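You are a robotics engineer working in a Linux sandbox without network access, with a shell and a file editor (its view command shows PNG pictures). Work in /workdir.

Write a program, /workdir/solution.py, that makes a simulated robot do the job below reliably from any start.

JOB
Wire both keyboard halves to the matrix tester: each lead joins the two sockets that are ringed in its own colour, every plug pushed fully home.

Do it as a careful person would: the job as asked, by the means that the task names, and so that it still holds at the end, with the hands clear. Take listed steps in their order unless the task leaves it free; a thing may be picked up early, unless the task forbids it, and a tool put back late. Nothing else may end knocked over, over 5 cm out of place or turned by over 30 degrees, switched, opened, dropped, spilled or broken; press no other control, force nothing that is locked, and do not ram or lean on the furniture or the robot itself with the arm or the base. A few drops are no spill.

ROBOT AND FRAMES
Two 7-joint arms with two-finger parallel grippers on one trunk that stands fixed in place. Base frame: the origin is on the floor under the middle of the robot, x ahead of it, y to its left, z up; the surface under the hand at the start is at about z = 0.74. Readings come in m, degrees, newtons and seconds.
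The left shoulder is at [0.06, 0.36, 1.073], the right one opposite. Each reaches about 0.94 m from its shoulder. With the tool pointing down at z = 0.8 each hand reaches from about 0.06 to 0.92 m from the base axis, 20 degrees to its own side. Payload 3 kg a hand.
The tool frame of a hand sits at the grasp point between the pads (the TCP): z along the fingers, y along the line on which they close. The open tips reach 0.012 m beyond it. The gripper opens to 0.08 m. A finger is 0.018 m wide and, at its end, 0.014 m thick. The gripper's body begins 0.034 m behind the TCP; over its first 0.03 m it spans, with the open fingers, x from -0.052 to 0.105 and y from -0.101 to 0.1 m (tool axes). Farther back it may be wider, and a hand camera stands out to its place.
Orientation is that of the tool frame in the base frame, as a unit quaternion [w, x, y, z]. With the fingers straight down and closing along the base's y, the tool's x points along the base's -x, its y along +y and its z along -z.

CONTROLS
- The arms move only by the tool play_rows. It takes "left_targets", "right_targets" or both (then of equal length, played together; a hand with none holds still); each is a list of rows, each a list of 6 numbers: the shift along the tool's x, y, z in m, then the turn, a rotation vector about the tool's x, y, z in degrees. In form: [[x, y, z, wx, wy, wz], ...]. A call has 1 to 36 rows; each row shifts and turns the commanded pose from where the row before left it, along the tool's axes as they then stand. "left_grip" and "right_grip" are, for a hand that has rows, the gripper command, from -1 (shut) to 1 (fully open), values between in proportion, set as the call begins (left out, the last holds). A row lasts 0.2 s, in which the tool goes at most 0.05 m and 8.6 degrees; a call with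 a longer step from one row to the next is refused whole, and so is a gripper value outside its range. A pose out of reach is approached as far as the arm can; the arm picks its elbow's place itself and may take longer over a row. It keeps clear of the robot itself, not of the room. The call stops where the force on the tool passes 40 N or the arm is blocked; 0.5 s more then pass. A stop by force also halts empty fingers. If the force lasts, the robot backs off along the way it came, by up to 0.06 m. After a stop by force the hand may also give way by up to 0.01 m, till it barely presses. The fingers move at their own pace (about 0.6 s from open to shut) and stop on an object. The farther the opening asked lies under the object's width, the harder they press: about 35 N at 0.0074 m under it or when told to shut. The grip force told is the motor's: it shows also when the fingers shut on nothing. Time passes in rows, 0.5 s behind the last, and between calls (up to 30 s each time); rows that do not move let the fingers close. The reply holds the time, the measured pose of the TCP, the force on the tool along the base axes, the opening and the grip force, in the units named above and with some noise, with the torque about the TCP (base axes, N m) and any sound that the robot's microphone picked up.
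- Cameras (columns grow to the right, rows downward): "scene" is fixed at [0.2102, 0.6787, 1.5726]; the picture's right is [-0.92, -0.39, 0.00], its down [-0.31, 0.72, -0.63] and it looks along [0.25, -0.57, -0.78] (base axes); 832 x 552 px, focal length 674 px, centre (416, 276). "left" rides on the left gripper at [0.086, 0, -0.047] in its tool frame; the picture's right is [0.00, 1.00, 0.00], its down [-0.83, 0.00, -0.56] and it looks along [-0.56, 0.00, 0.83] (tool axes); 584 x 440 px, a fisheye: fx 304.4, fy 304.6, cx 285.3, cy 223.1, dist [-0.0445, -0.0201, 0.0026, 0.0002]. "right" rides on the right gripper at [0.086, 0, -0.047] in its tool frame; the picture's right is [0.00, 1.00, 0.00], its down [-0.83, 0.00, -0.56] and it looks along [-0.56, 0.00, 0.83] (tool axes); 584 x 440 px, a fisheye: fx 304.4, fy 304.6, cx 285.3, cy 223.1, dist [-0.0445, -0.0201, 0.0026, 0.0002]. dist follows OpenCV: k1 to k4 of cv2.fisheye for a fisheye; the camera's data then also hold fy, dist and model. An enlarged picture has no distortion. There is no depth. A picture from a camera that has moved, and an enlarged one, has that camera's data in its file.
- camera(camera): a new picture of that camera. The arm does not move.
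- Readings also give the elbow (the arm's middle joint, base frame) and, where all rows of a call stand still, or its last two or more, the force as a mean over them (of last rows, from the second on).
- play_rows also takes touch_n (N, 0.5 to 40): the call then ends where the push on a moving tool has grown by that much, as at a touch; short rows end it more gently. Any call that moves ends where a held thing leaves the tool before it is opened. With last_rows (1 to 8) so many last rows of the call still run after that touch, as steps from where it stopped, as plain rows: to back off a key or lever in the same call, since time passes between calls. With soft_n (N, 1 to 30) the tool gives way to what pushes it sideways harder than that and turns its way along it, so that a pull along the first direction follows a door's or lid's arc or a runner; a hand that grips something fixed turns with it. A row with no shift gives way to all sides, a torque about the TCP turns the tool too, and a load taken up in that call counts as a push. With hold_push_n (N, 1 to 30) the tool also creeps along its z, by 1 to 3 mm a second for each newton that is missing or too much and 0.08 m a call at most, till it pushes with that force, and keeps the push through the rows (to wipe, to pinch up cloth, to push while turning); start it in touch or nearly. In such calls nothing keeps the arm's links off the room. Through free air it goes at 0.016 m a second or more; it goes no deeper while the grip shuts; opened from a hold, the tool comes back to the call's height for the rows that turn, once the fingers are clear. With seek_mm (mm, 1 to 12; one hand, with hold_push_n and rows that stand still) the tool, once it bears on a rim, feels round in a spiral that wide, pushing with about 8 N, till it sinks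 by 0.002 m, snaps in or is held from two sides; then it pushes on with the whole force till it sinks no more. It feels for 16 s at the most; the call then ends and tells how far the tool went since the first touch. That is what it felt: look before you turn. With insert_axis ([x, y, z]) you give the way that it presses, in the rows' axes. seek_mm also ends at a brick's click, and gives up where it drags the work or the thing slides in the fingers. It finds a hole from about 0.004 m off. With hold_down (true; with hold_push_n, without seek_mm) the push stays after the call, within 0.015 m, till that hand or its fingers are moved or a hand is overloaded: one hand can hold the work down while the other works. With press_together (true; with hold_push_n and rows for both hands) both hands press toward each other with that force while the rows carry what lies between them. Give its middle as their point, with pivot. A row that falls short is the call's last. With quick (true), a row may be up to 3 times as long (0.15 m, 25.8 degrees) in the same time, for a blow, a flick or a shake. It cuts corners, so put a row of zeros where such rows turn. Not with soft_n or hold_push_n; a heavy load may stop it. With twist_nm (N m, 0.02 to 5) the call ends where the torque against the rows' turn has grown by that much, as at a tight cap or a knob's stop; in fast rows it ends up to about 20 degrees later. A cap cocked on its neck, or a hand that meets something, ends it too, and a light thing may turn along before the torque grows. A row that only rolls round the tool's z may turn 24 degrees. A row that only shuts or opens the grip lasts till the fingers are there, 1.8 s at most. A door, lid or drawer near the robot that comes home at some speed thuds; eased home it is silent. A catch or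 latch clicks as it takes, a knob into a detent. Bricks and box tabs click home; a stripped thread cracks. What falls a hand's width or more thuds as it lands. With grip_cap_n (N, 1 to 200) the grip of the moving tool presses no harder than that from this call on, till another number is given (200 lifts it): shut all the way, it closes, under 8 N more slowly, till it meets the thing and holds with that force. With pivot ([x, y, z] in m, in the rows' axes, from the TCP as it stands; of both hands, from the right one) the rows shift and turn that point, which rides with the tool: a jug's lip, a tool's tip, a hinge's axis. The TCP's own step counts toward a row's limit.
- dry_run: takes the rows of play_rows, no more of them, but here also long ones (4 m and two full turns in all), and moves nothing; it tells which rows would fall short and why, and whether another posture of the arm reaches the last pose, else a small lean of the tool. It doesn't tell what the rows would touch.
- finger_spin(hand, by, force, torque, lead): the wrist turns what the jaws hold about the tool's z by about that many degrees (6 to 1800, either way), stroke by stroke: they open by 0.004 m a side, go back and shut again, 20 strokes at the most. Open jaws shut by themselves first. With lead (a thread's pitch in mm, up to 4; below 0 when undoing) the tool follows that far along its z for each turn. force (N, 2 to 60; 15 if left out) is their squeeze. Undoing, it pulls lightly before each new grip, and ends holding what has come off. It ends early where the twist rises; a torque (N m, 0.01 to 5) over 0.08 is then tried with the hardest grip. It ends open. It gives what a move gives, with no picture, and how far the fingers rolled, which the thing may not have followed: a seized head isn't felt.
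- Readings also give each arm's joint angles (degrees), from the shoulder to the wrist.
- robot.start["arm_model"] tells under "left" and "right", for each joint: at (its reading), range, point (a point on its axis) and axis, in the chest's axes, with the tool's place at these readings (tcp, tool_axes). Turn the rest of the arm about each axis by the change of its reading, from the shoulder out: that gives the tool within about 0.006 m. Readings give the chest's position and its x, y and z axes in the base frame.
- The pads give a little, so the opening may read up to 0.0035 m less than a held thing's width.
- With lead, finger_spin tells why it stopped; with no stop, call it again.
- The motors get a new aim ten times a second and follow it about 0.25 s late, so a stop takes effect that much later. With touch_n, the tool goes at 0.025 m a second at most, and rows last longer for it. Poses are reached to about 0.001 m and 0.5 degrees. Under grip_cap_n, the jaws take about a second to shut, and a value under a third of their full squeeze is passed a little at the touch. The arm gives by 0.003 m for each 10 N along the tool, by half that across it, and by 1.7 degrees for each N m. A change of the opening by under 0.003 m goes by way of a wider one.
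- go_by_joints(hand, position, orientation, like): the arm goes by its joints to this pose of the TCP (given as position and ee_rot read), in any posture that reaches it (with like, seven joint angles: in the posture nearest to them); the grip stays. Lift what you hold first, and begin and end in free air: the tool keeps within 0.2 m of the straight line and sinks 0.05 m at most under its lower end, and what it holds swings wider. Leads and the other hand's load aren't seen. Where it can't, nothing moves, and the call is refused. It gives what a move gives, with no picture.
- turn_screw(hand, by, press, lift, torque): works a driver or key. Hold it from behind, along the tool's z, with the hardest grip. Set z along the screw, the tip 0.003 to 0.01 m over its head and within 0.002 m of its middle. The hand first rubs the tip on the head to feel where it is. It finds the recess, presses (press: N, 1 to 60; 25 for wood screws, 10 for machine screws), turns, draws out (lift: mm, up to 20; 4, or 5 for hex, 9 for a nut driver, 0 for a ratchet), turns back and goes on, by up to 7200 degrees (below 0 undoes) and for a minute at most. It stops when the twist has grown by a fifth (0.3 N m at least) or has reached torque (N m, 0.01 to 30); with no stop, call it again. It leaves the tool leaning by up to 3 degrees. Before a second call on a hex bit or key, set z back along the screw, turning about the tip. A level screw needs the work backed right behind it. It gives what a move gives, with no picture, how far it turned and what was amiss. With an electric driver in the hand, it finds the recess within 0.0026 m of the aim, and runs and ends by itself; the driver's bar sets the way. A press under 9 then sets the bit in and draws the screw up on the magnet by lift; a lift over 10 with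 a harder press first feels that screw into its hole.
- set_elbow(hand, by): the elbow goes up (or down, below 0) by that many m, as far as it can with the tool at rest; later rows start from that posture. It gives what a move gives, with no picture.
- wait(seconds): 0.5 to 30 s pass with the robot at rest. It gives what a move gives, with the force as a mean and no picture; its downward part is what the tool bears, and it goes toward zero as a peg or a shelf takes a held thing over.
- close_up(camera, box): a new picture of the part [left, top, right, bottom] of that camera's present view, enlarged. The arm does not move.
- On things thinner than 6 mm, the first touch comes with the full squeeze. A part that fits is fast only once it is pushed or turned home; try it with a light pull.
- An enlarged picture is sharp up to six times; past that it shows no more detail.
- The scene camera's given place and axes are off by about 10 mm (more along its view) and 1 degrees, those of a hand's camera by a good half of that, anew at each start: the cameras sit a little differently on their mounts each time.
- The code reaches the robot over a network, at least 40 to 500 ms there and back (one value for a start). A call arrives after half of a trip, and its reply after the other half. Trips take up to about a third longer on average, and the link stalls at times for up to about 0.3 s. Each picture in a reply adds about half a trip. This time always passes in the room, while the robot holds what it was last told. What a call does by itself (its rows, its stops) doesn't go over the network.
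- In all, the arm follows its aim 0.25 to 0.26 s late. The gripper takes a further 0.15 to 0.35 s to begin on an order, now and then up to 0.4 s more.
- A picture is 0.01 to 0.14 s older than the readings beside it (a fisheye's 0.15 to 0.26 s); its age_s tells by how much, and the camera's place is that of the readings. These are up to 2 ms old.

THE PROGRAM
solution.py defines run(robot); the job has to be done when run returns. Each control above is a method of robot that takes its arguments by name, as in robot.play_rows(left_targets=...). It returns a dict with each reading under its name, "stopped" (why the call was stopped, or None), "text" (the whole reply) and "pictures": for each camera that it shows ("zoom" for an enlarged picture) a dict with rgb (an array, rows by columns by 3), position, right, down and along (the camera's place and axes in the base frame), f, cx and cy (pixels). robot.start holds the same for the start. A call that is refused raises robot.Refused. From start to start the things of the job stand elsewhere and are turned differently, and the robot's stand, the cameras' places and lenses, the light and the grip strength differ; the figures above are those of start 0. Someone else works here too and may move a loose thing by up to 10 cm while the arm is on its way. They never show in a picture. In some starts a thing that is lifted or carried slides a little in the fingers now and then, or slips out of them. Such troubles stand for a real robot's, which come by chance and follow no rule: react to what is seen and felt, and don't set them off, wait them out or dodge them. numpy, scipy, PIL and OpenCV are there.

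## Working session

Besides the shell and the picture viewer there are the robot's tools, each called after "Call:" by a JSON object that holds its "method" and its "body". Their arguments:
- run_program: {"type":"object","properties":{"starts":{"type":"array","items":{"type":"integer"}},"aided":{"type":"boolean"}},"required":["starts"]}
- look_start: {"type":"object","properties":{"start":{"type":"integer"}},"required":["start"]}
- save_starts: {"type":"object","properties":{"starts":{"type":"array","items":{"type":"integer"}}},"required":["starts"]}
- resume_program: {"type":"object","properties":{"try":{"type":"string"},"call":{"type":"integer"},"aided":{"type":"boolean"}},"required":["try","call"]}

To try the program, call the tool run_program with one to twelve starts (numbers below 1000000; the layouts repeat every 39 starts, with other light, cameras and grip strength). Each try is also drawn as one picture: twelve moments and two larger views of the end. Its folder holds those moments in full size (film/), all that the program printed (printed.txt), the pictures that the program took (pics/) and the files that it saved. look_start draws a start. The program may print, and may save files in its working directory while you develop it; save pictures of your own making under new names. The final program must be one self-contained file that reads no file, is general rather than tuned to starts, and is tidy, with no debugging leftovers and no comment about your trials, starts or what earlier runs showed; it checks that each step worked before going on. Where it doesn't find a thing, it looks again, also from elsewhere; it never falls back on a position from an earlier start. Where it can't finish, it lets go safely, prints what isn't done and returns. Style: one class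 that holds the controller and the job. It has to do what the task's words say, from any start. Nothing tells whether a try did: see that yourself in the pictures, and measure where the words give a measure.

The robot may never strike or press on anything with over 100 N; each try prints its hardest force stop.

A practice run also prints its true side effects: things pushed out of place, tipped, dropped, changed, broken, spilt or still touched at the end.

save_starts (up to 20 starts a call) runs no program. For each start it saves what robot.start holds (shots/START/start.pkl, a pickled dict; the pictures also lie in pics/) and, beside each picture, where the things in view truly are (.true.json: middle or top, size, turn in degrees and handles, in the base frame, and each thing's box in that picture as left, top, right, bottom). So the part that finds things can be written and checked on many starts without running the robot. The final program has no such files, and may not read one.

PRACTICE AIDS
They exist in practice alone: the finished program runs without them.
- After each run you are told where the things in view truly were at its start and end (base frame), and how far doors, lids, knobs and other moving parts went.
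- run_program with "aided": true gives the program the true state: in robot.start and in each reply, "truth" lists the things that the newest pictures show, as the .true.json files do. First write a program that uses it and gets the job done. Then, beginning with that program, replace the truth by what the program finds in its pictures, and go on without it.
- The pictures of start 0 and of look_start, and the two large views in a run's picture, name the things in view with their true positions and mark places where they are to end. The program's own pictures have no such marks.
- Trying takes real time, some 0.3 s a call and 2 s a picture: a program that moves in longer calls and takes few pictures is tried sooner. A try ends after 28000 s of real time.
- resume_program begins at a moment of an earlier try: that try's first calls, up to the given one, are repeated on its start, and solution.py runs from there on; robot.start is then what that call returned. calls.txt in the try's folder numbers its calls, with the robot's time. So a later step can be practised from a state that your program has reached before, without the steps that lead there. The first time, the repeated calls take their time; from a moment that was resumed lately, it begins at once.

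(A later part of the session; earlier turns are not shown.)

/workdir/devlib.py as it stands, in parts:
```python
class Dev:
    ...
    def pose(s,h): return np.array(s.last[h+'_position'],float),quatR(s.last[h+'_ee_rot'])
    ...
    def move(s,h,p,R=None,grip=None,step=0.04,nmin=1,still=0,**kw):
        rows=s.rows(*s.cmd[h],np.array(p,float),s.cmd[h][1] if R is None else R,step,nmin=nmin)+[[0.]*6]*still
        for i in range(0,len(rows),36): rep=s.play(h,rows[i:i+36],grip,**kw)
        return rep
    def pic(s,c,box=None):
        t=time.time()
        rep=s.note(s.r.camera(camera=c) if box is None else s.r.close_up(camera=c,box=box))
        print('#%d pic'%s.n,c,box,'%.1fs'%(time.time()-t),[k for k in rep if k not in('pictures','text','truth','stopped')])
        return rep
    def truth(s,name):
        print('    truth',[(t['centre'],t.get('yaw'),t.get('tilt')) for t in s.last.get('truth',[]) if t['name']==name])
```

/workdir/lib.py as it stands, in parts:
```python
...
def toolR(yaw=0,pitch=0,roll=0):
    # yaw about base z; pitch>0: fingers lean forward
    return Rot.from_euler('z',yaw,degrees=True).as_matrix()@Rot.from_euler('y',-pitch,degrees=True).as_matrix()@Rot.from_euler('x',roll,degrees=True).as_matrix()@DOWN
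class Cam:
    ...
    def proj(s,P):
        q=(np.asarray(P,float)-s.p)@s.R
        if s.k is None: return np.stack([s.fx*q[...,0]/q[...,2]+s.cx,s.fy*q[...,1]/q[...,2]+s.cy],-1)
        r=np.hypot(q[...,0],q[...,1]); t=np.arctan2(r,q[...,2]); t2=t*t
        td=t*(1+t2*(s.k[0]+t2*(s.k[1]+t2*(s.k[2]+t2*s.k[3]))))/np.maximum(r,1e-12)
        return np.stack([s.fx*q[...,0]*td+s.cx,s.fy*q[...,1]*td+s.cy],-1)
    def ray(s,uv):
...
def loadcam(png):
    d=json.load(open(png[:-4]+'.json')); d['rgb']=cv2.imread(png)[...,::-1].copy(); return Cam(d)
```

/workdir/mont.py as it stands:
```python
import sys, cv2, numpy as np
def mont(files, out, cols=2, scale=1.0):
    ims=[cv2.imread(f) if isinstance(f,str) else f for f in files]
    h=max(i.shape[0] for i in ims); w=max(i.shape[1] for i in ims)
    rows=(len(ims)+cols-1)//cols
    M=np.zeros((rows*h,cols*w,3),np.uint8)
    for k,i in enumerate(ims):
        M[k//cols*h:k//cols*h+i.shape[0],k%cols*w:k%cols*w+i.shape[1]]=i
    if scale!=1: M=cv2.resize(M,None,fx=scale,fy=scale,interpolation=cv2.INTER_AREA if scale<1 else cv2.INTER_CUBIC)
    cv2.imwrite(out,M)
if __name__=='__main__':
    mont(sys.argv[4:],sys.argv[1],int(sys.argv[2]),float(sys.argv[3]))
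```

View /workdir/view/a.png

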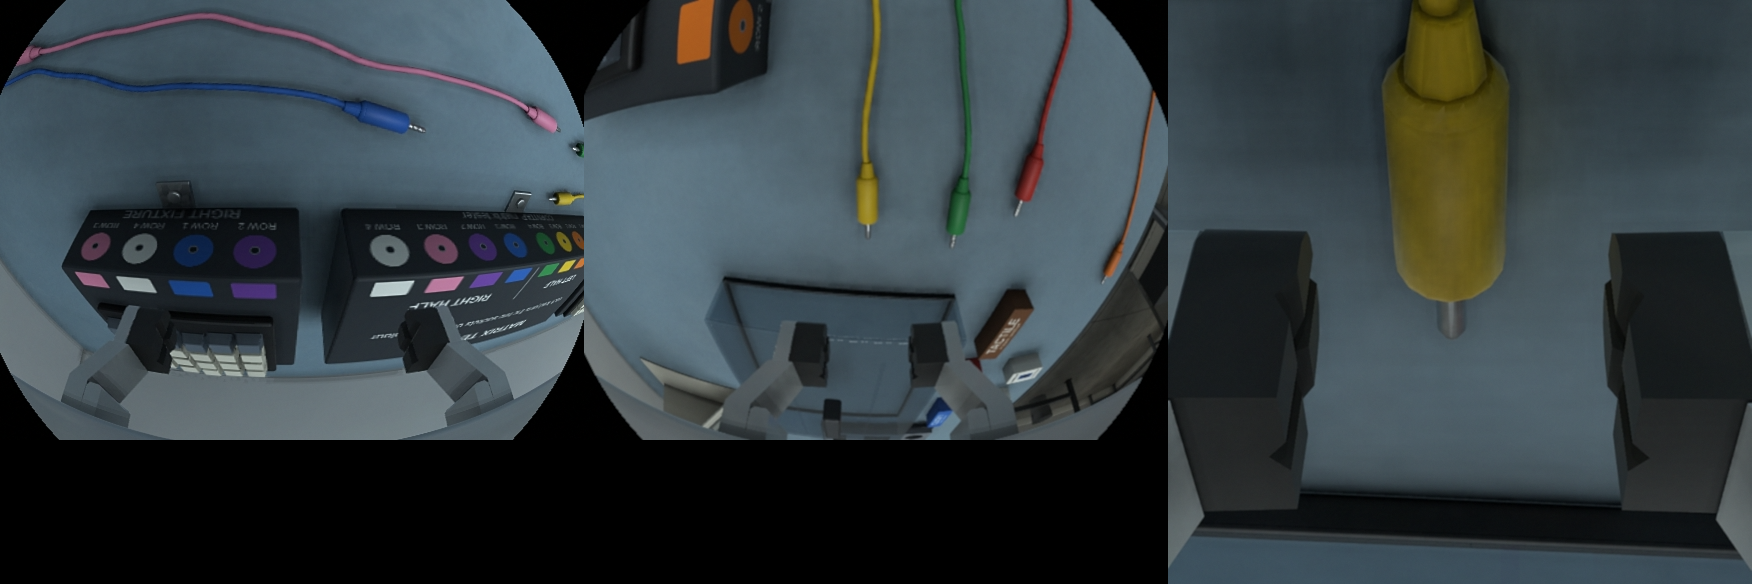

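View /workdir/view/b.png

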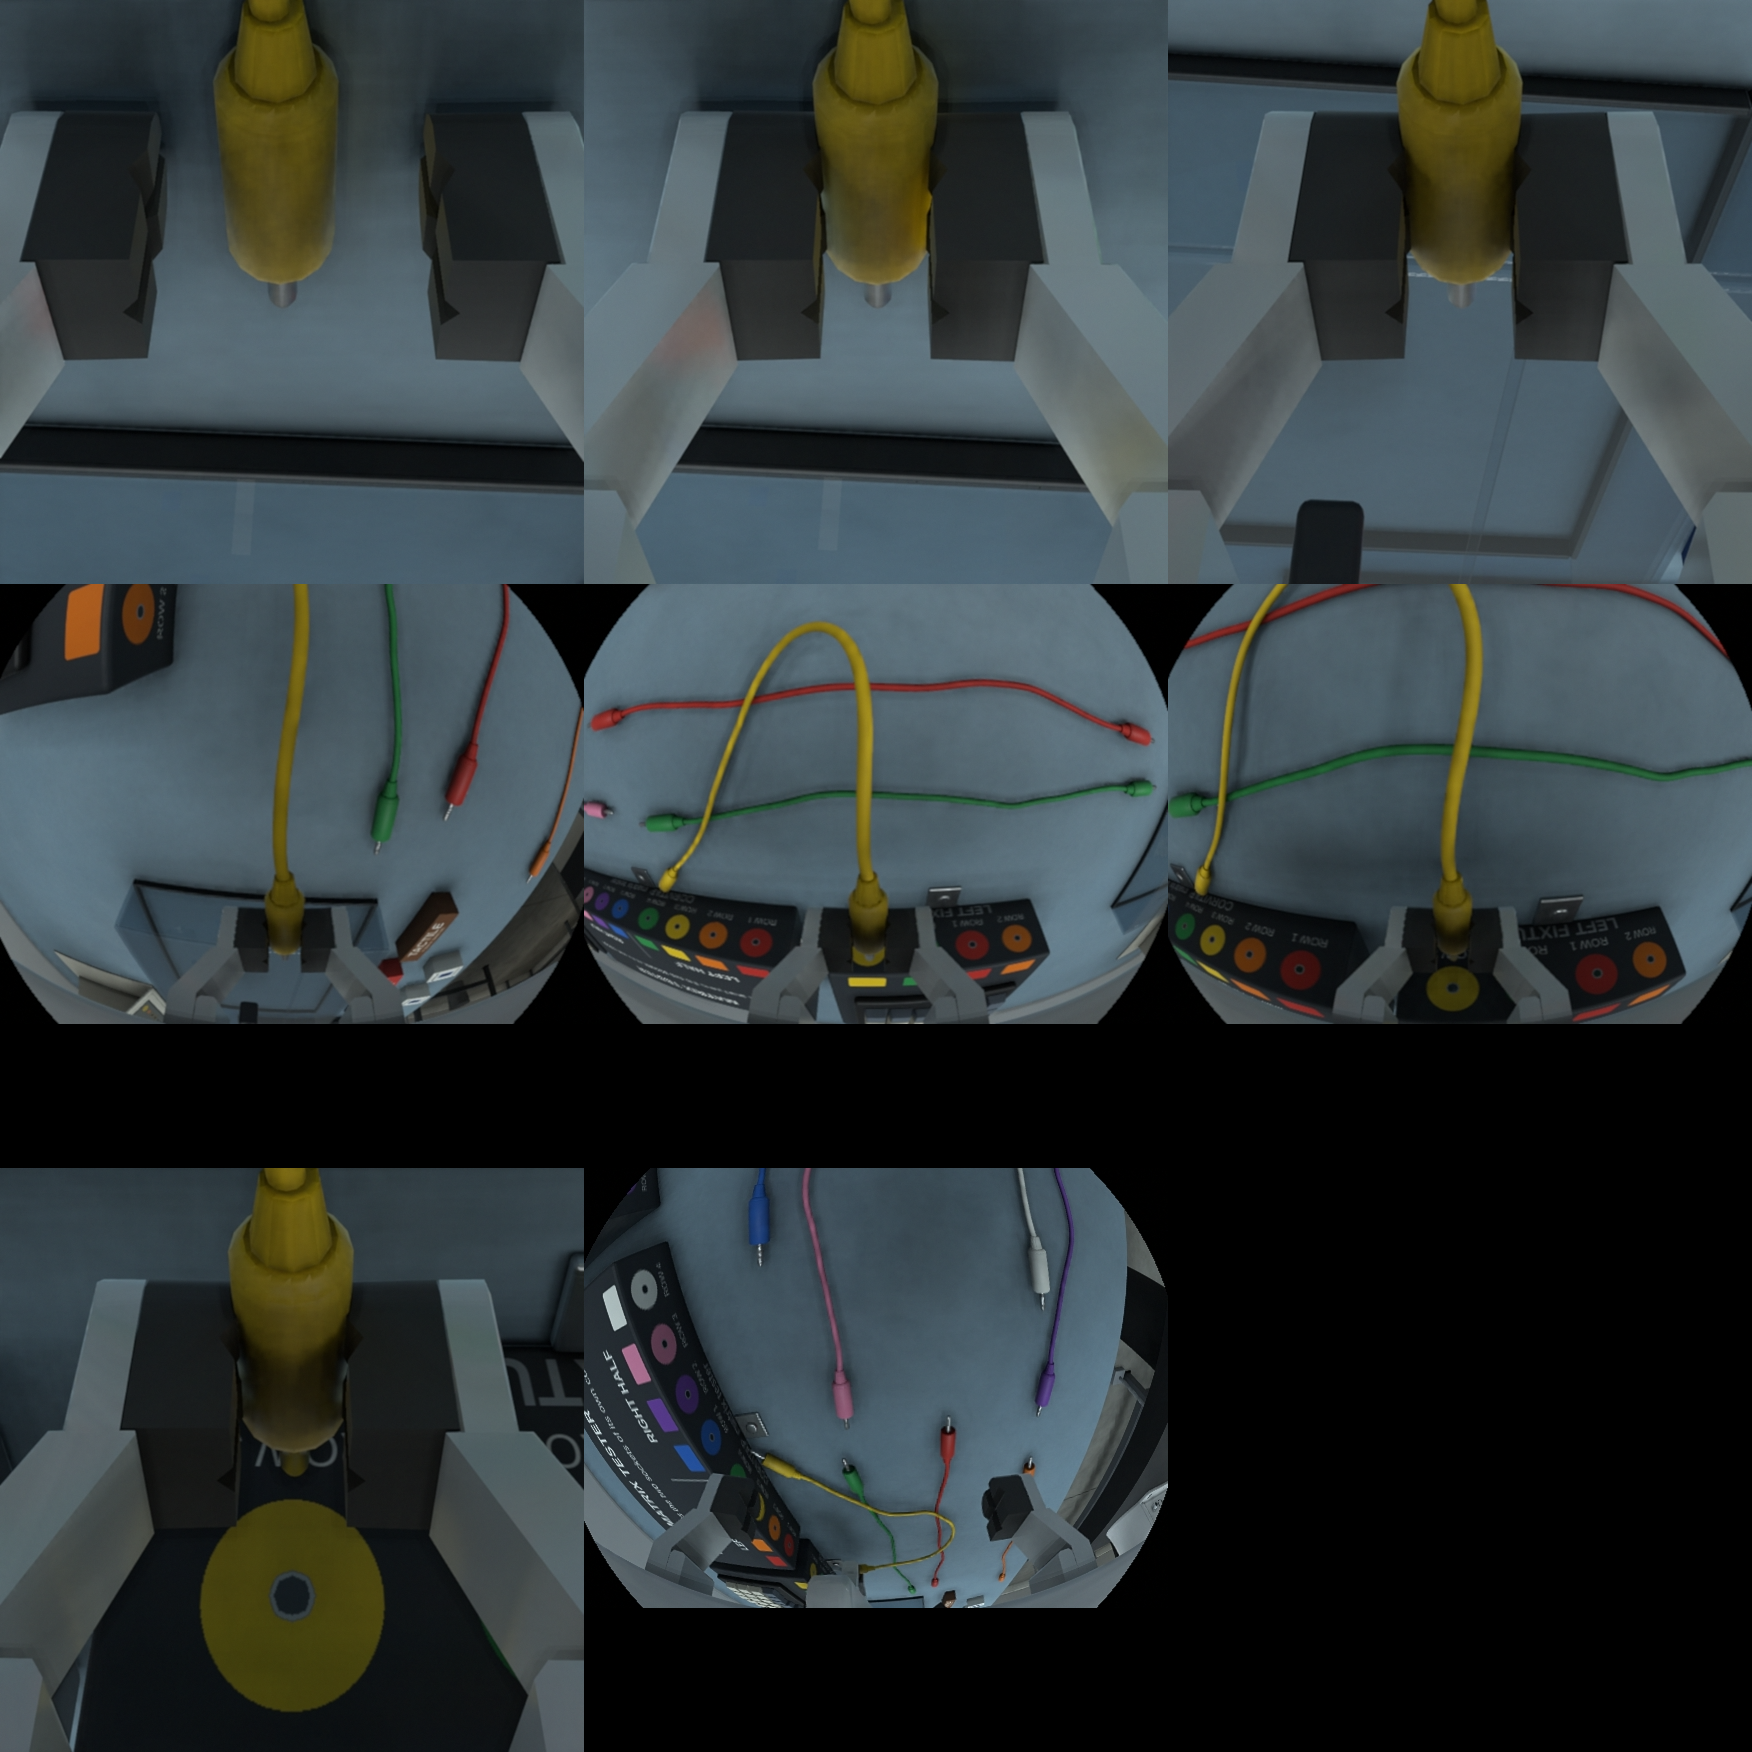

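```bash
cd /workdir; pip list 2>/dev/null | head -40; cat > t2.py <<'E'
from lib import *
from scipy.optimize import least_squares
from scipy.ndimage import map_coordinates
import copy,sys
P='runs/004_start0/pics/'
def corrected(c,x):
    c=copy.copy(c); c.p=c.p+c.R@x[:3]; c.R=c.R@Rot.from_rotvec(x[3:]).as_matrix(); return c
def sample(c,Pts):
    uv=c.proj(Pts).astype(np.float32); sh=uv.shape[:-1]
    uv=uv.reshape(-1,sh[-1],2)
    return cv2.remap(c.rgb.astype(np.float32),uv[...,0],uv[...,1],cv2.INTER_LINEAR,borderValue=(np.nan,)*3).reshape(sh+(3,))
def ringfit(c,X,n=np.array([1.,0,0]),search=0.008):
    a=np.cross([0,0,1.],n); b=np.array([0,0,1.])
    g=np.arange(-0.026,0.0261,0.0005); U,V=np.meshgrid(g,g)
    im=np.nan_to_num(sample(c,X+U[...,None]*a+V[...,None]*b)).max(-1)
    k=np.arange(-0.016,0.0161,0.0005); r=np.hypot(*np.meshgrid(k,k))
    t=((r<0.011)&(r>0.004)).astype(np.float32); o=((r>0.013)&(r<0.0155)).astype(np.float32)
    s=cv2.matchTemplate(np.log(im+5),t/t.sum()-o/o.sum(),cv2.TM_CCORR)
    j,i=np.unravel_index(s.argmax(),s.shape); X=X+(i-s.shape[1]//2)*0.0005*a+(j-s.shape[0]//2)*0.0005*b
    th=np.linspace(0,2*np.pi,48,endpoint=False); D=np.cos(th)[:,None]*a+np.sin(th)[:,None]*b
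    rr=np.arange(0.008,0.016,0.0001)
    for it in range(2):
        v=sample(c,X+D[:,None,:]*rr[None,:,None])
        if np.isnan(v).any(): return None
        ins=np.median(v[:,:10],(0,1)); out=np.median(v[:,-10:],(0,1)); d=ins-out
        f=np.clip((v-out)@d/(d@d),0,1)
        e=rr[0]+f.sum(1)*0.0001-0.00005
        A=np.c_[np.cos(th),np.sin(th),np.ones(48)]
        w=np.ones(48,bool)
        for _ in range(3):
            q=np.linalg.lstsq(A[w],e[w],rcond=None)[0]; res=e-A@q; w=np.abs(res)<max(2.5*np.median(np.abs(res))*1.48,1e-4)
        X=X+q[0]*a+q[1]*b
    return X,q[2],np.sqrt(np.mean(res**2)),ins
for h,names,ys,x0 in (('left',['007','009','012','014','016','019'],[.265,.229,.193,.157,.091,.055,.019,-.017],.675),('right',['022','025','027','030','032','034'],[-.063,-.099,-.135,-.171,-.259,-.295,-.331,-.367],.67)):
    cams=[loadcam(P+n+'_'+h+'.png') for n in names]
    X=np.array([[x0,y,0.777] for y in ys]); x=np.zeros(6)
    for it in range(3):
        obs=[]
        for k,c0 in enumerate(cams):
            c=corrected(c0,x)
            for j in range(8):
                f=ringfit(c,X[j])
                if f is not None and f[2]<0.0005: obs.append((k,j,c.proj(f[0]),f[1],f[2]))
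        def res(p):
            cs=[corrected(c,p[:6]) for c in cams]; Q=p[6:].reshape(-1,3)
            return np.r_[np.concatenate([cs[k].proj(Q[j])-uv for k,j,uv,*_ in obs]),p[:3]/0.006*.2,p[3:6]/0.01*.2,(Q-X).ravel()]
        s=least_squares(res,np.r_[x,X.ravel()],loss='soft_l1',f_scale=0.3,x_scale=1e-3)
        x=s.x[:6];X=s.x[6:].reshape(-1,3)
        print(h,len(obs),'rms',np.sqrt(np.mean(s.fun[:2*len(obs)]**2)).round(3),'t',(x[:3]*1e3).round(2),'r',np.degrees(x[3:]).round(2),'rad',np.median([o[3] for o in obs]).round(5),np.median([o[4] for o in obs]).round(5))
    C=np.linalg.inv(s.jac.T@s.jac)*0.2**2; print('sd',(np.sqrt(np.diag(C))[:9]*1e3).round(2))
    print(X.round(4)); print(np.linalg.norm(np.diff(X,axis=0),axis=1).round(4))
    np.save(h+'_cal0.npy',x)
E
python3 t2.py
```

```text
left 46 rms 0.14 t [ 1.09  0.53 -2.17] r [ 0.43 -0.27  0.46] rad 0.01203 9e-05
left 46 rms 0.14 t [ 1.09  0.54 -2.17] r [ 0.44 -0.27  0.45] rad 0.01214 0.00011
left 46 rms 0.14 t [ 1.09  0.54 -2.17] r [ 0.44 -0.27  0.45] rad 0.01214 0.00011
sd [0.22 0.37 0.27 0.73 1.   0.94 0.21 0.29 0.45]
[[ 0.6744  0.2657  0.7782]
 [ 0.6743  0.2296  0.778 ]
 [ 0.674   0.1933  0.778 ]
 [ 0.6739  0.157   0.7777]
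 [ 0.6734  0.0788  0.7774]
 [ 0.6733  0.0425  0.7772]
 [ 0.6731  0.0065  0.777 ]
 [ 0.673  -0.0298  0.777 ]]
[0.036  0.0363 0.0363 0.0782 0.0363 0.036  0.0363]
right 46 rms 0.149 t [-1.01  2.7   1.51] r [-0.4   0.32 -0.11] rad 0.01221 0.0001
right 46 rms 0.149 t [-1.01  2.7   1.49] r [-0.4   0.32 -0.11] rad 0.01208 0.0001
right 46 rms 0.149 t [-1.01  2.71  1.49] r [-0.4   0.32 -0.11] rad 0.01208 0.0001
sd [0.24 0.36 0.26 0.73 1.08 0.91 0.26 0.46 0.46]
[[ 0.6726 -0.0719  0.7771]
 [ 0.6726 -0.108   0.7771]
 [ 0.6727 -0.1443  0.7769]
 [ 0.6726 -0.1805  0.7769]
 [ 0.6725 -0.2589  0.7771]
 [ 0.6723 -0.2951  0.7773]
 [ 0.6724 -0.3313  0.7772]
 [ 0.6724 -0.3674  0.7772]]
[0.0361 0.0363 0.0362 0.0783 0.0362 0.0362 0.0361]
```

```bash
cd /workdir; tail -12 runs/004_start0/calls.txt; cat > body.py <<'E'
def run(robot):
    d=Dev(robot); h='left'; R=toolR(0)
    d.cmd[h]=(np.array([0.625,0.158,0.783]),R)
    S=np.array([0.6739,0.157,0.7777+0.0083])
    def servo(p):
        d.move(h,p,R,still=1)
        e=np.array(p)-d.pose(h)[0]
        d.move(h,d.cmd[h][0]+e,R,still=1)
    servo(S+[-0.030,0,0])
    d.pic(h,[215,290,355,430]); d.truth('yellow plug')
    for k in range(11):
        d.move(h,d.cmd[h][0]+[0.002,0,0],R,still=3)
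    d.pic(h,[215,290,355,430]); d.truth('yellow plug')
    d.pic('scene',[160,200,320,340])
    d.pic('scene')
    for k in range(3):
        d.move(h,d.cmd[h][0]+[0.002,0,0],R,still=3)
    d.pic(h,[215,290,355,430]); d.truth('yellow plug')
    for k in range(12):
        d.move(h,d.cmd[h][0]-[0.002,0,0],R,still=3)
    d.pic(h,[215,290,355,430]); d.truth('yellow plug')
    for dy,dz in ((1,0),(2,0),(3,0),(-2,0),(0,2),(0,-2),(0,3),(0,-3)):
        print('OFFSET',dy,dz)
        servo(S+[-0.030,dy*1e-3,dz*1e-3])
        d.move(h,d.cmd[h][0]+[0.013,0,0],R,step=0.002,still=3)
        d.move(h,d.cmd[h][0]-[0.016,0,0],R,step=0.004)
    d.pic(h,[215,290,355,430]); d.truth('yellow plug')
E
cat lib.py devlib.py body.py > solution.py
```

```text
41 49.0 s play_rows
42 49.0 s close_up
43 49.1 s camera
44 52.5 s play_rows
45 52.6 s camera
46 54.0 s play_rows
47 54.0 s camera
48 54.1 s close_up
49 57.1 s play_rows
50 57.2 s camera
51 57.3 s close_up
52 57.4 s camera
```

Call:
{"method": "resume_program", "body": {"try": "runs/004_start0", "call": 48, "aided": true}}

```text
start 0: the program ran to its end; ended at 140 s after 67 calls; force stops 0; side effects: rig yellow b is still touched; picture: runs/005_start0/film.png
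truly, at the start (base frame, m): red lead middle [0.518, 0.162, 0.743]; red plug middle [0.514, -0.013, 0.746], turned -2.0 degrees; red plug middle [0.523, 0.337, 0.746], turned -2.0 degrees; orange lead middle [0.41, 0.226, 0.743]; orange plug middle [0.43, 0.052, 0.746], turned 6.0 degrees; orange plug middle [0.39, 0.4, 0.746], turned 6.0 degrees; yellow lead middle [0.633, 0.187, 0.743]; yellow plug middle [0.65, 0.013, 0.746], turned 5.0 degrees; yellow plug middle [0.617, 0.361, 0.746], turned 5.0 degrees; green lead middle [0.579, 0.19, 0.743]; green plug middle [0.594, 0.016, 0.746], turned 2.0 degrees; green plug middle [0.563, 0.364, 0.746], turned 5.0 degrees; blue lead middle [0.57, -0.359, 0.743]; blue plug middle [0.606, -0.188, 0.746], turned -12.0 degrees; blue plug middle [0.533, -0.531, 0.746], turned -12.0 degrees; purple lead middle [0.421, -0.221, 0.743]
truly, at the end (base frame, m): red lead middle [0.518, 0.162, 0.743]; red plug middle [0.514, -0.013, 0.746], turned -3.0 degrees; red plug middle [0.523, 0.337, 0.746], turned -2.0 degrees; orange lead middle [0.41, 0.226, 0.743]; orange plug middle [0.43, 0.052, 0.746], turned 6.0 degrees; orange plug middle [0.39, 0.4, 0.746], turned 6.0 degrees; yellow lead middle [0.569, 0.102, 0.753]; yellow plug middle [0.655, -0.013, 0.746], turned -136.0 degrees; yellow plug middle [0.64, 0.157, 0.775], turned -4.0 degrees; green lead middle [0.579, 0.19, 0.743]; green plug middle [0.594, 0.016, 0.746], turned 8.0 degrees; green plug middle [0.563, 0.364, 0.746], turned 5.0 degrees; blue lead middle [0.57, -0.359, 0.743]; blue plug middle [0.606, -0.188, 0.746], turned -12.0 degrees; blue plug middle [0.533, -0.531, 0.746], turned -12.0 degrees; purple lead middle [0.421, -0.221, 0.743]
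1 -1. ] deg [ 0.1 -0.1 -0.2] F [0.1, -0.6, -0.6] T [0.01, -0.04, 0.0] w 0.0106 34.6 stop None 1.2s
#53 t=120.3 left [0.6556, 0.158, 0.7855] err mm [-0.6  0.5 -2.9] deg [ 0.1  0.2 -0.2] F [-2.8, 0.6, -4.2] T [0.01, 0.08, 0.04] w 0.0106 34.8 stop None 3.8s
#54 t=121.8 left [0.6418, 0.1572, 0.7877] err mm [ 1.6 -0.3 -0.7] deg [ 0.1 -0.1 -0.3] F [0.3, 0.3, 0.5] T [-0.05, 0.03, -0.04] w 0.0106 35.1 stop None 2.7s
OFFSET 0 -2
#55 t=122.8 left [0.6446, 0.1572, 0.783] err mm [ 0.7  0.2 -1. ] deg [ 0.1 -0.1 -0.2] F [1.0, -0.3, -0.2] T [-0.03, -0.03, 0.01] w 0.0106 34.7 stop None 2.0s
#56 t=123.8 left [0.6447, 0.1572, 0.7841] err mm [ 1.5  0.4 -0.9] deg [ 0.1 -0.1 -0.2] F [0.6, -0.4, -0.8] T [0.02, -0.03, 0.0] w 0.0106 34.9 stop None 2.2s
#57 t=126.3 left [0.6508, 0.1569, 0.7845] err mm [-5.4  0.1 -0.5] deg [ 0.3  0.2 -0.1] F [-18.5, 5.6, 5.6] T [0.01, 0.05, 0.06] w 0.0106 35.3 stop None 5.0s
#58 t=127.9 left [0.6407, 0.1568, 0.7847] err mm [ 0.5  0.  -0.3] deg [ 0.1 -0.1 -0.2] F [-0.4, 0.9, 0.2] T [0.01, -0.02, 0.02] w 0.0106 35.2 stop None 3.8s
OFFSET 0 3
#59 t=128.8 left [0.6447, 0.1572, 0.7889] err mm [ 0.8  0.2 -0.1] deg [ 0.1 -0.1 -0.2] F [-0.1, 0.0, -0.3] T [-0.01, 0.05, -0.01] w 0.0106 34.9 stop None 1.9s
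#60 t=129.8 left [0.6436, 0.1567, 0.7887] err mm [ 0.5 -0.1 -0.4] deg [ 0.1 -0.1 -0.2] F [0.4, -0.2, -0.1] T [0.01, 0.0, -0.01] w 0.0106 34.7 stop None 1.4s
#61 t=132.3 left [0.65, 0.1557, 0.7876] err mm [-6.1 -1.1 -1.5] deg [ 0.3  0.6 -0.2] F [-22.2, 2.5, 4.4] T [0.0, 0.04, 0.06] w 0.0106 35.2 stop None 4.6s
#62 t=133.9 left [0.6419, 0.1559, 0.7888] err mm [ 1.8 -0.9 -0.3] deg [ 0.1 -0.1 -0.3] F [0.5, -0.1, 0.9] T [-0.02, -0.01, 0.02] w 0.0106 35.2 stop None 3.0s
OFFSET 0 -3
#63 t=134.8 left [0.6455, 0.1567, 0.7828] err mm [ 1.6 -0.3 -0.2] deg [ 0.1 -0.1 -0.2] F [-0.2, -0.3, 0.3] T [0.02, -0.02, -0.02] w 0.0106 35.2 stop None 1.8s
#64 t=135.8 left [0.6439, 0.157, 0.7828] err mm [ 1.6 -0.3 -0.4] deg [ 0.1 -0.1 -0.2] F [0.3, 0.6, 0.5] T [-0.02, 0.0, -0.02] w 0.0106 34.9 stop None 2.2s
#65 t=138.3 left [0.6503, 0.157, 0.7821] err mm [-5.  -0.3 -1.1] deg [ 0.2  0.3 -0.2] F [-21.9, 3.0, 7.8] T [0.02, -0.01, 0.1] w 0.0106 35.0 stop None 5.1s
#66 t=139.9 left [0.6419, 0.1574, 0.7823] err mm [ 2.6  0.1 -0.9] deg [ 0.1 -0.1 -0.2] F [0.4, 0.3, 0.3] T [0.02, 0.03, 0.0] w 0.0106 35.2 stop None 3.9s
#67 pic left [215, 290, 355, 430] 2.1s ['3.00 times; it has an f, cx and cy of its own']
    truth [([0.655, -0.013, 0.746], -136.0, 90), ([0.64, 0.157, 0.775], -4.0, 94)]
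```

```bash
cd /workdir; D=$(ls -d runs/* | tail -1); ls $D/pics | grep png | tr '\n' ' '; cut -c1-200 $D/printed.txt | grep -v "^truth" | sed 's/deg \[[^]]*\]//'
```

```text
057_zoom.png 061_zoom.png 076_zoom.png 077_zoom.png 078_scene.png 082_zoom.png 098_zoom.png 139_zoom.png #1 t=54.9 left [0.6427, 0.1562, 0.7856] err mm [-1.2 -0.8 -0.4]  F [-0.1, 0.5, -0.4] T [0.02, -0.01, -0.06] w 0.0106 35.1 stop None 2.0s
#2 t=55.9 left [0.6451, 0.1572, 0.7862] err mm [ 0.  -0.6 -0.2]  F [0.0, 0.7, -0.8] T [-0.01, 0.0, 0.0] w 0.0106 34.9 stop None 2.1s
#3 pic left [215, 290, 355, 430] 1.8s ['3.00 times; it has an f, cx and cy of its own']
    truth [([0.655, -0.012, 0.746], -137.0, 90), ([0.646, 0.157, 0.778], 27.0, 91)]
#4 t=57.3 left [0.6463, 0.1577, 0.7863] err mm [-0.8 -0.1 -0.1]  F [-0.5, -0.4, -0.5] T [0.01, -0.02, -0.01] w 0.0106 35.1 stop None 1.8s
#5 t=58.7 left [0.6482, 0.158, 0.7864] err mm [-0.9  0.2  0. ]  F [0.5, 0.3, -0.2] T [0.02, 0.0, 0.0] w 0.0106 35.1 stop None 1.7s
#6 t=60.0 left [0.65, 0.1581, 0.7859] err mm [-1.1  0.3 -0.5]  F [-1.3, -0.8, -0.9] T [0.0, 0.02, 0.01] w 0.0106 34.9 stop None 1.7s
#7 t=61.4 left [0.6519, 0.1581, 0.7859] err mm [-1.2  0.3 -0.5]  F [-2.2, 0.3, -0.8] T [0.0, 0.0, 0.0] w 0.0106 34.7 stop None 2.3s
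#8 t=62.8 left [0.6539, 0.1581, 0.7858] err mm [-1.2  0.3 -0.6]  F [-2.3, 0.8, -0.1] T [-0.01, 0.0, 0.02] w 0.0106 34.8 stop None 1.6s
#9 t=64.1 left [0.6556, 0.158, 0.7859] err mm [-1.5  0.2 -0.5]  F [-4.6, 0.3, 0.9] T [0.02, 0.02, 0.03] w 0.0106 35.1 stop None 1.7s
#10 t=65.5 left [0.6567, 0.158, 0.7857] err mm [-2.4  0.2 -0.7]  F [-6.0, -0.1, 2.3] T [0.02, -0.01, 0.01] w 0.0106 35.1 stop None 1.4s
#11 t=66.8 left [0.6576, 0.158, 0.7859] err mm [-3.5  0.2 -0.5]  F [-9.9, 1.4, 2.9] T [0.02, -0.01, 0.01] w 0.0106 34.8 stop None 2.1s
#12 t=68.2 left [0.6607, 0.158, 0.786] err mm [-2.4  0.2 -0.4]  F [-7.6, 0.7, 3.2] T [0.0, 0.02, 0.01] w 0.0106 34.6 stop None 1.6s
    >> heard: snap
#13 t=69.5 left [0.6616, 0.1579, 0.7858] err mm [-3.5  0.1 -0.6]  F [-9.0, 0.4, 3.6] T [-0.03, 0.05, 0.04] w 0.0106 35.1 stop None 1.6s
#14 t=70.9 left [0.6617, 0.1578, 0.7859] err mm [-5.4  0.  -0.5]  F [-15.8, 1.7, 4.9] T [0.03, 0.06, 0.05] w 0.0106 34.9 stop None 1.6s
#15 pic left [215, 290, 355, 430] 2.1s ['3.00 times; it has an f, cx and cy of its own']
    truth [([0.655, -0.013, 0.746], -136.0, 90), ([0.662, 0.158, 0.778], 54.0, 90)]
#16 pic scene [160, 200, 320, 340] 1.9s ['3.94 times; it has an f, cx and cy of its own']
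#17 pic scene None 1.7s ['taken']
#18 t=72.5 left [0.6617, 0.1578, 0.7859] err mm [-7.4  0.  -0.5]  F [-20.2, 3.2, 6.7] T [0.02, 0.07, 0.08] w 0.0106 35.0 stop None 2.2s
#19 t=73.9 left [0.6625, 0.1577, 0.7859] err mm [-8.6 -0.1 -0.5]  F [-27.4, 5.0, 8.0] T [0.07, 0.15, 0.06] w 0.0106 34.6 stop None 2.0s
#20 t=75.2 left [0.6633, 0.1579, 0.7857] err mm [-9.8  0.1 -0.7]  F [-33.4, 5.5, 9.3] T [0.03, 0.04, 0.2] w 0.0107 34.8 stop None 2.0s
#21 pic left [215, 290, 355, 430] 1.8s ['3.00 times; it has an f, cx and cy of its own']
    truth [([0.655, -0.013, 0.746], -136.0, 90), ([0.662, 0.158, 0.778], 41.0, 91)]
#22 t=76.7 left [0.6633, 0.1579, 0.7857] err mm [-7.8  0.1 -0.7]  F [-23.6, 5.1, 6.7] T [0.02, 0.1, 0.16] w 0.0106 35.2 stop None 2.4s
#23 t=78.1 left [0.6633, 0.1579, 0.7857] err mm [-5.8  0.1 -0.7]  F [-21.1, 4.3, 6.8] T [0.03, 0.1, 0.09] w 0.0106 35.0 stop None 2.1s
#24 t=79.4 left [0.6633, 0.1579, 0.7857] err mm [-3.8  0.1 -0.7]  F [-12.7, 1.2, 2.5] T [0.05, 0.12, 0.05] w 0.0106 35.6 stop None 1.5s
#25 t=80.8 left [0.6632, 0.1579, 0.7856] err mm [-1.9  0.1 -0.8]  F [-3.0, 0.4, -0.5] T [0.01, 0.11, 0.01] w 0.0106 35.2 stop None 1.6s
#26 t=82.1 left [0.6631, 0.158, 0.7855] err mm [ 0.   0.2 -0.9]  F [3.3, 0.9, -2.0] T [0.0, 0.01, 0.02] w 0.0106 35.4 stop None 1.5s
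#27 t=83.5 left [0.6631, 0.158, 0.7855] err mm [ 2.   0.2 -0.9]  F [5.2, 1.1, -0.7] T [-0.02, 0.01, -0.01] w 0.0106 35.6 stop None 3.1s
#28 t=84.8 left [0.6609, 0.1578, 0.7852] err mm [ 1.8  0.  -1.2]  F [7.1, -0.3, -3.3] T [-0.01, 0.02, -0.02] w 0.0106 34.8 stop None 2.1s
#29 t=86.2 left [0.6576, 0.1578, 0.7852] err mm [ 0.5  0.  -1.2]  F [2.4, -0.6, -1.1] T [-0.01, -0.02, -0.02] w 0.0106 35.0 stop None 2.2s
#30 t=87.5 left [0.6559, 0.1579, 0.7851] err mm [ 0.8  0.1 -1.3]  F [2.7, -0.2, -1.1] T [0.03, -0.02, -0.02] w 0.0106 34.9 stop None 1.7s
#31 t=88.9 left [0.6532, 0.158, 0.7851] err mm [ 0.1  0.2 -1.3]  F [0.6, -0.5, 0.2] T [-0.04, 0.02, 0.01] w 0.0106 35.2 stop None 2.2s
#32 t=90.2 left [0.6511, 0.1576, 0.7853] err mm [ 0.  -0.2 -1.1]  F [-0.8, 2.1, 0.0] T [0.0, -0.03, 0.07] w 0.0106 35.2 stop None 1.9s
    >> heard: pop
#33 t=91.6 left [0.6486, 0.1577, 0.7861] err mm [-0.5 -0.1 -0.3]  F [0.0, 0.4, 0.1] T [-0.04, -0.01, 0.03] w 0.0106 34.5 stop None 1.8s
#34 pic left [215, 290, 355, 430] 1.9s ['3.00 times; it has an f, cx and cy of its own']
    truth [([0.655, -0.013, 0.746], -136.0, 90), ([0.647, 0.158, 0.778], 11.0, 91)]
OFFSET 1 0
#35 t=92.7 left [0.6434, 0.1573, 0.7854] err mm [-0.5 -0.7 -0.6]  F [-0.4, 0.9, 0.1] T [-0.01, 0.03, -0.05] w 0.0106 35.2 stop None 2.4s
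#36 t=93.6 left [0.6434, 0.1578, 0.7861] err mm [-1.  -0.9 -0.5]  F [-0.8, 0.6, 0.1] T [0.0, 0.01, -0.01] w 0.0106 35.1 stop None 2.3s
#37 t=96.2 left [0.6564, 0.1581, 0.7852] err mm [-1.  -0.6 -1.4]  F [-2.9, -2.3, -1.5] T [0.01, 0.04, -0.01] w 0.0106 35.4 stop None 4.8s
#38 t=97.7 left [0.642, 0.1583, 0.786] err mm [ 0.6 -0.4 -0.6]  F [-0.1, 0.9, -0.3] T [0.01, 0.0, -0.02] w 0.0106 35.3 stop None 3.5s
OFFSET 2 0
#39 t=98.7 left [0.6438, 0.1593, 0.7856] err mm [-0.1  0.3 -0.4]  F [0.6, 0.1, -0.5] T [-0.01, 0.0, -0.04] w 0.0106 34.9 stop None 1.9s
#40 t=99.6 left [0.6439, 0.1593, 0.7858] err mm [-0.1  0.6 -0.6]  F [0.4, -0.3, 1.0] T [0.02, -0.01, 0.0] w 0.0106 35.0 stop None 0.9s
#41 t=102.2 left [0.6561, 0.158, 0.7854] err mm [-0.9 -0.7 -1. ]  F [-2.6, 0.5, 0.2] T [-0.05, 0.03, -0.04] w 0.0106 34.8 stop None 3.7s
#42 t=103.8 left [0.641, 0.1585, 0.7855] err mm [-0.  -0.2 -0.9]  F [-0.1, -0.7, 0.3] T [0.01, 0.01, 0.0] w 0.0106 34.8 stop None 2.8s
OFFSET 3 0
#43 t=104.7 left [0.6433, 0.1597, 0.7852] err mm [-0.6 -0.3 -0.8]  F [-0.2, 0.7, 1.0] T [-0.02, -0.02, 0.03] w 0.0106 35.0 stop None 2.3s
#44 t=105.7 left [0.645, 0.1602, 0.7856] err mm [ 0.5 -0.1 -1.2]  F [0.5, -0.2, 0.6] T [0.01, 0.01, 0.0] w 0.0106 34.7 stop None 1.5s
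#45 t=108.2 left [0.6564, 0.1579, 0.7853] err mm [-1.1 -2.4 -1.5]  F [-4.4, -3.8, -1.1] T [0.01, 0.03, -0.05] w 0.0106 35.2 stop None 3.9s
#46 t=109.8 left [0.6428, 0.1601, 0.7863] err mm [ 1.3 -0.2 -0.5]  F [0.0, -0.1, 0.1] T [-0.02, 0.0, -0.02] w 0.0106 34.9 stop None 2.8s
OFFSET -2 0
#47 t=110.7 left [0.6448, 0.1543, 0.7856] err mm [ 0.9 -0.7 -0.4]  F [-0.9, -0.1, -0.6] T [0.02, 0.01, 0.02] w 0.0106 34.7 stop None 2.6s
#48 t=111.7 left [0.6441, 0.1556, 0.786] err mm [ 1.1 -0.1 -0.4]  F [0.9, -0.9, 1.0] T [0.01, -0.02, -0.03] w 0.0106 35.1 stop None 1.6s
#49 t=114.2 left [0.6501, 0.1555, 0.7855] err mm [-5.9 -0.2 -0.9]  F [-19.7, 2.5, 3.7] T [0.04, 0.06, 0.05] w 0.0106 34.9 stop None 3.6s
#50 t=115.8 left [0.6415, 0.1551, 0.7855] err mm [ 1.5 -0.6 -0.9]  F [0.3, 1.0, -0.3] T [0.02, 0.02, 0.02] w 0.0106 34.8 stop None 2.5s
OFFSET 0 2
#51 t=116.8 left [0.6446, 0.1565, 0.7876] err mm [ 0.7 -0.5 -0.4]  F [-0.2, -0.6, 0.7] T [0.0, -0.02, -0.02] w 0.0106 34.7 stop None 2.0s
#52 t=117.7 left [0.6442, 0.1574, 0.7874] err mm [ 1.  -0.1 -1. ]  F [0.1, -0.6, -0.6] T [0.01, -0.04, 0.0] w 0.0106 34.6 stop None 1.2s
#53 t=120.3 left [0.6556, 0.158, 0.7855] err mm [-0.6  0.5 -2.9]  F [-2.8, 0.6, -4.2] T [0.01, 0.08, 0.04] w 0.0106 34.8 stop None 3.8s
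#54 t=121.8 left [0.6418, 0.1572, 0.7877] err mm [ 1.6 -0.3 -0.7]  F [0.3, 0.3, 0.5] T [-0.05, 0.03, -0.04] w 0.0106 35.1 stop None 2.7s
OFFSET 0 -2
#55 t=122.8 left [0.6446, 0.1572, 0.783] err mm [ 0.7  0.2 -1. ]  F [1.0, -0.3, -0.2] T [-0.03, -0.03, 0.01] w 0.0106 34.7 stop None 2.0s
#56 t=123.8 left [0.6447, 0.1572, 0.7841] err mm [ 1.5  0.4 -0.9]  F [0.6, -0.4, -0.8] T [0.02, -0.03, 0.0] w 0.0106 34.9 stop None 2.2s
#57 t=126.3 left [0.6508, 0.1569, 0.7845] err mm [-5.4  0.1 -0.5]  F [-18.5, 5.6, 5.6] T [0.01, 0.05, 0.06] w 0.0106 35.3 stop None 5.0s
#58 t=127.9 left [0.6407, 0.1568, 0.7847] err mm [ 0.5  0.  -0.3]  F [-0.4, 0.9, 0.2] T [0.01, -0.02, 0.02] w 0.0106 35.2 stop None 3.8s
OFFSET 0 3
#59 t=128.8 left [0.6447, 0.1572, 0.7889] err mm [ 0.8  0.2 -0.1]  F [-0.1, 0.0, -0.3] T [-0.01, 0.05, -0.01] w 0.0106 34.9 stop None 1.9s
#60 t=129.8 left [0.6436, 0.1567, 0.7887] err mm [ 0.5 -0.1 -0.4]  F [0.4, -0.2, -0.1] T [0.01, 0.0, -0.01] w 0.0106 34.7 stop None 1.4s
#61 t=132.3 left [0.65, 0.1557, 0.7876] err mm [-6.1 -1.1 -1.5]  F [-22.2, 2.5, 4.4] T [0.0, 0.04, 0.06] w 0.0106 35.2 stop None 4.6s
#62 t=133.9 left [0.6419, 0.1559, 0.7888] err mm [ 1.8 -0.9 -0.3]  F [0.5, -0.1, 0.9] T [-0.02, -0.01, 0.02] w 0.0106 35.2 stop None 3.0s
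OFFSET 0 -3
#63 t=134.8 left [0.6455, 0.1567, 0.7828] err mm [ 1.6 -0.3 -0.2]  F [-0.2, -0.3, 0.3] T [0.02, -0.02, -0.02] w 0.0106 35.2 stop None 1.8s
#64 t=135.8 left [0.6439, 0.157, 0.7828] err mm [ 1.6 -0.3 -0.4]  F [0.3, 0.6, 0.5] T [-0.02, 0.0, -0.02] w 0.0106 34.9 stop None 2.2s
#65 t=138.3 left [0.6503, 0.157, 0.7821] err mm [-5.  -0.3 -1.1]  F [-21.9, 3.0, 7.8] T [0.02, -0.01, 0.1] w 0.0106 35.0 stop None 5.1s
#66 t=139.9 left [0.6419, 0.1574, 0.7823] err mm [ 2.6  0.1 -0.9]  F [0.4, 0.3, 0.3] T [0.02, 0.03, 0.0] w 0.0106 35.2 stop None 3.9s
#67 pic left [215, 290, 355, 430] 2.1s ['3.00 times; it has an f, cx and cy of its own']
    truth [([0.655, -0.013, 0.746], -136.0, 90), ([0.64, 0.157, 0.775], -4.0, 94)]
```

```bash
cd /workdir/runs/005_start0/pics; python3 ../../../mont.py ../../../view/a.png 3 0.8 061_zoom.png 076_zoom.png 139_zoom.png 077_zoom.png 078_scene.png
```

```text
(no output)
```

View /workdir/view/a.png

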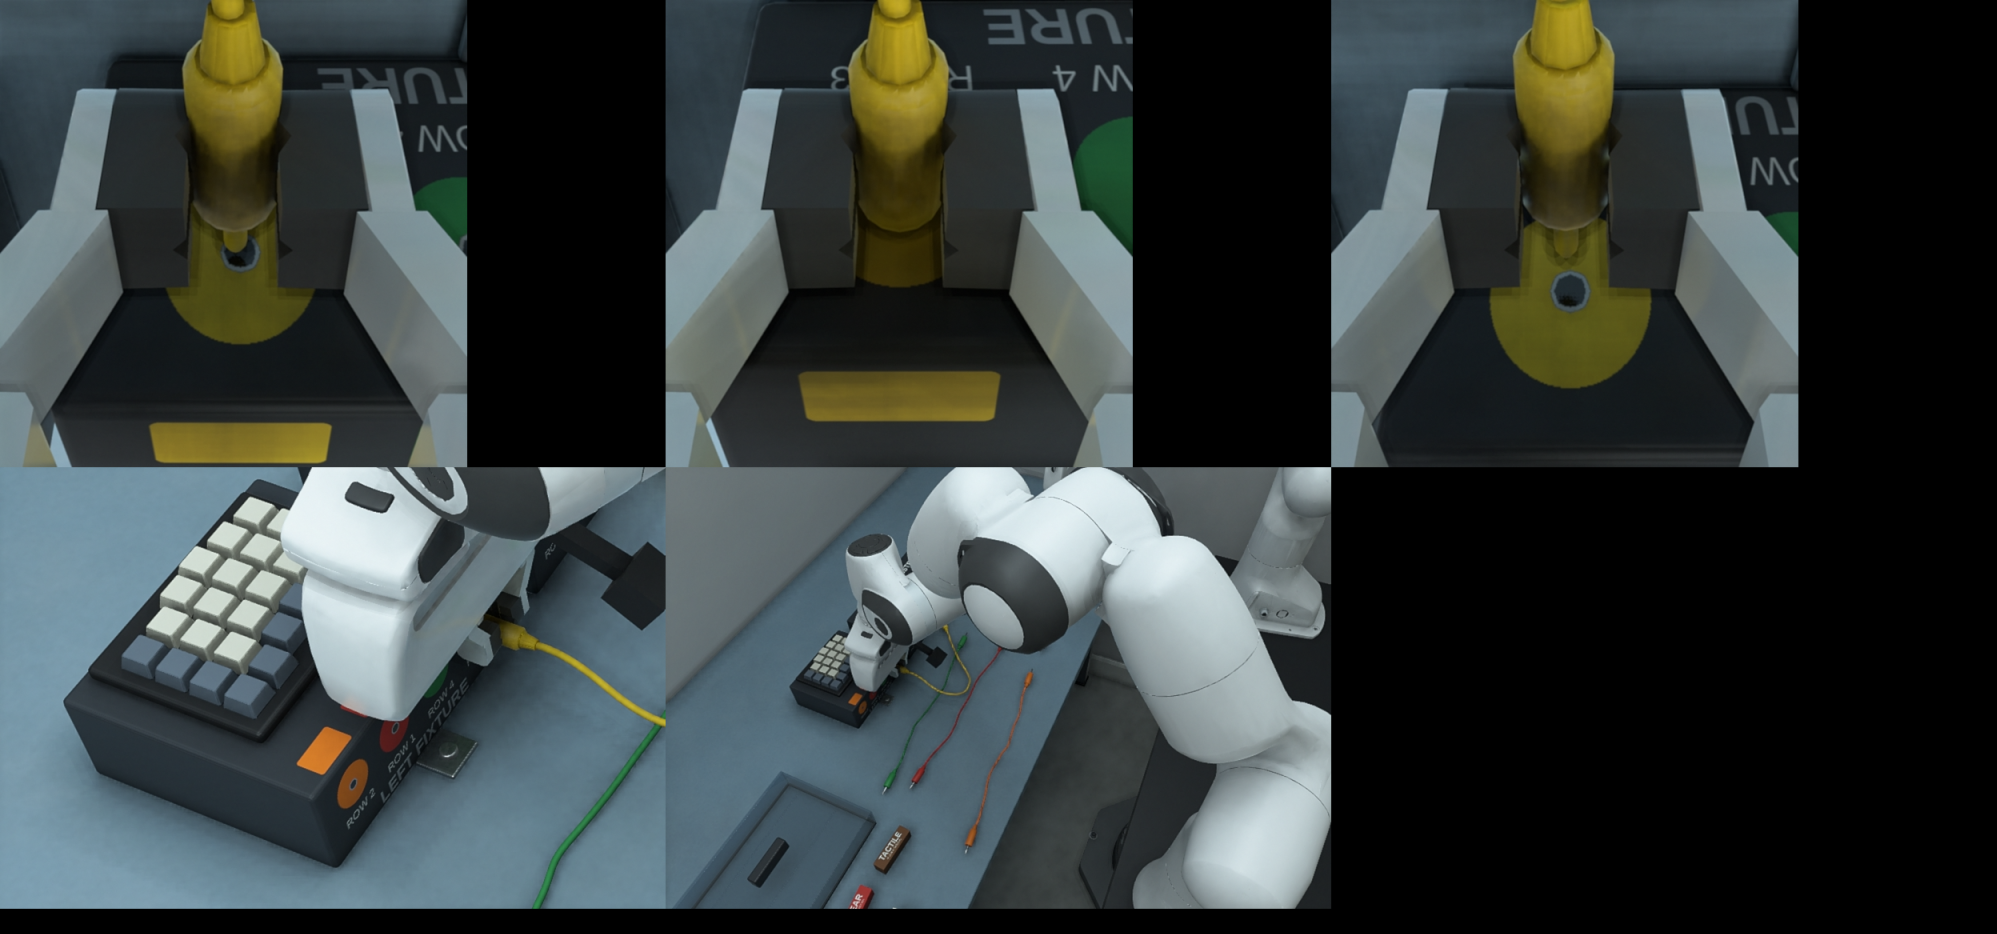

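```bash
cd /workdir; cat >> lib.py <<'E'
import copy
def corrected(c,x):
    c=copy.copy(c); c.p=c.p+c.R@x[:3]; c.R=c.R@Rot.from_rotvec(x[3:]).as_matrix(); return c
def plane(c,o,a,b,w,h,res):
    U,V=np.meshgrid(np.arange(w)*res,np.arange(h)*res)
    uv=c.proj(np.array(o)+U[...,None]*np.array(a)+V[...,None]*np.array(b)).astype(np.float32)
    return cv2.remap(c.rgb,uv[...,0],uv[...,1],cv2.INTER_CUBIC)
def tri(obs):
    A=np.zeros((3,3));b=np.zeros(3)
    for c,uv in obs:
        d=c.ray(uv); M=np.eye(3)-np.outer(d,d); A+=M; b+=M@c.p
    X=np.linalg.solve(A,b); return X.round(4),[np.round(c.proj(X)-uv,1) for c,uv in obs]
E
cat > t3.py <<'E'
from lib import *
P='runs/004_start0/pics/'
x=np.load('left_cal0.npy')
cams=[corrected(loadcam(P+n+'_left.png'),x) for n in ['000','007','009','012','014','016','019']]
def sweep(o,w,h,res,zs,cams):
    out=[]
    for z in zs:
        ims=np.array([cv2.GaussianBlur(plane(c,(o[0],o[1],z),(0,-1,0),(-1,0,0),w,h,res),(0,0),1).astype(float).mean(-1) for c in cams])
        ims-=ims.mean((1,2),keepdims=True); ims/=ims.std((1,2),keepdims=True)+1e-6
        out.append(ims.var(0).mean())
    return zs[np.argmin(out)],min(out)
zs=np.arange(0.78,0.84,0.0005)
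print('patch',sweep((0.696,0.28),280,36,0.0005,zs,cams[1:]))
print('keys',sweep((0.78,0.25),160,100,0.0005,zs,[cams[i] for i in (0,1,5)]))
ims=[]
for z in (0.74,0.798,0.818):
    im=plane(cams[0],(0.9,0.65,z),(0,-1,0),(-1,0,0),800,560,0.001)
    for k in range(0,800,50): im[:6+8*((650-k)%100==0),k]=255
    for k in range(0,560,50): im[k,:6+8*(k%100==0)]=255
    ims.append(im)
c=corrected(loadcam('runs/003_start0/pics/012_left.png'),x)
im=plane(c,(0.9,0.65,0.74),(0,-1,0),(-1,0,0),800,560,0.001); ims.append(im)
cv2.imwrite('view/a.png',np.vstack([np.hstack(ims[:2]),np.hstack(ims[2:])])[...,::-1])
E
python3 t3.py
```

```text
patch (np.float64(0.7974999999999981), np.float64(0.127120812500012))
keys (np.float64(0.8144999999999962), np.float64(0.06513907254118131))
```

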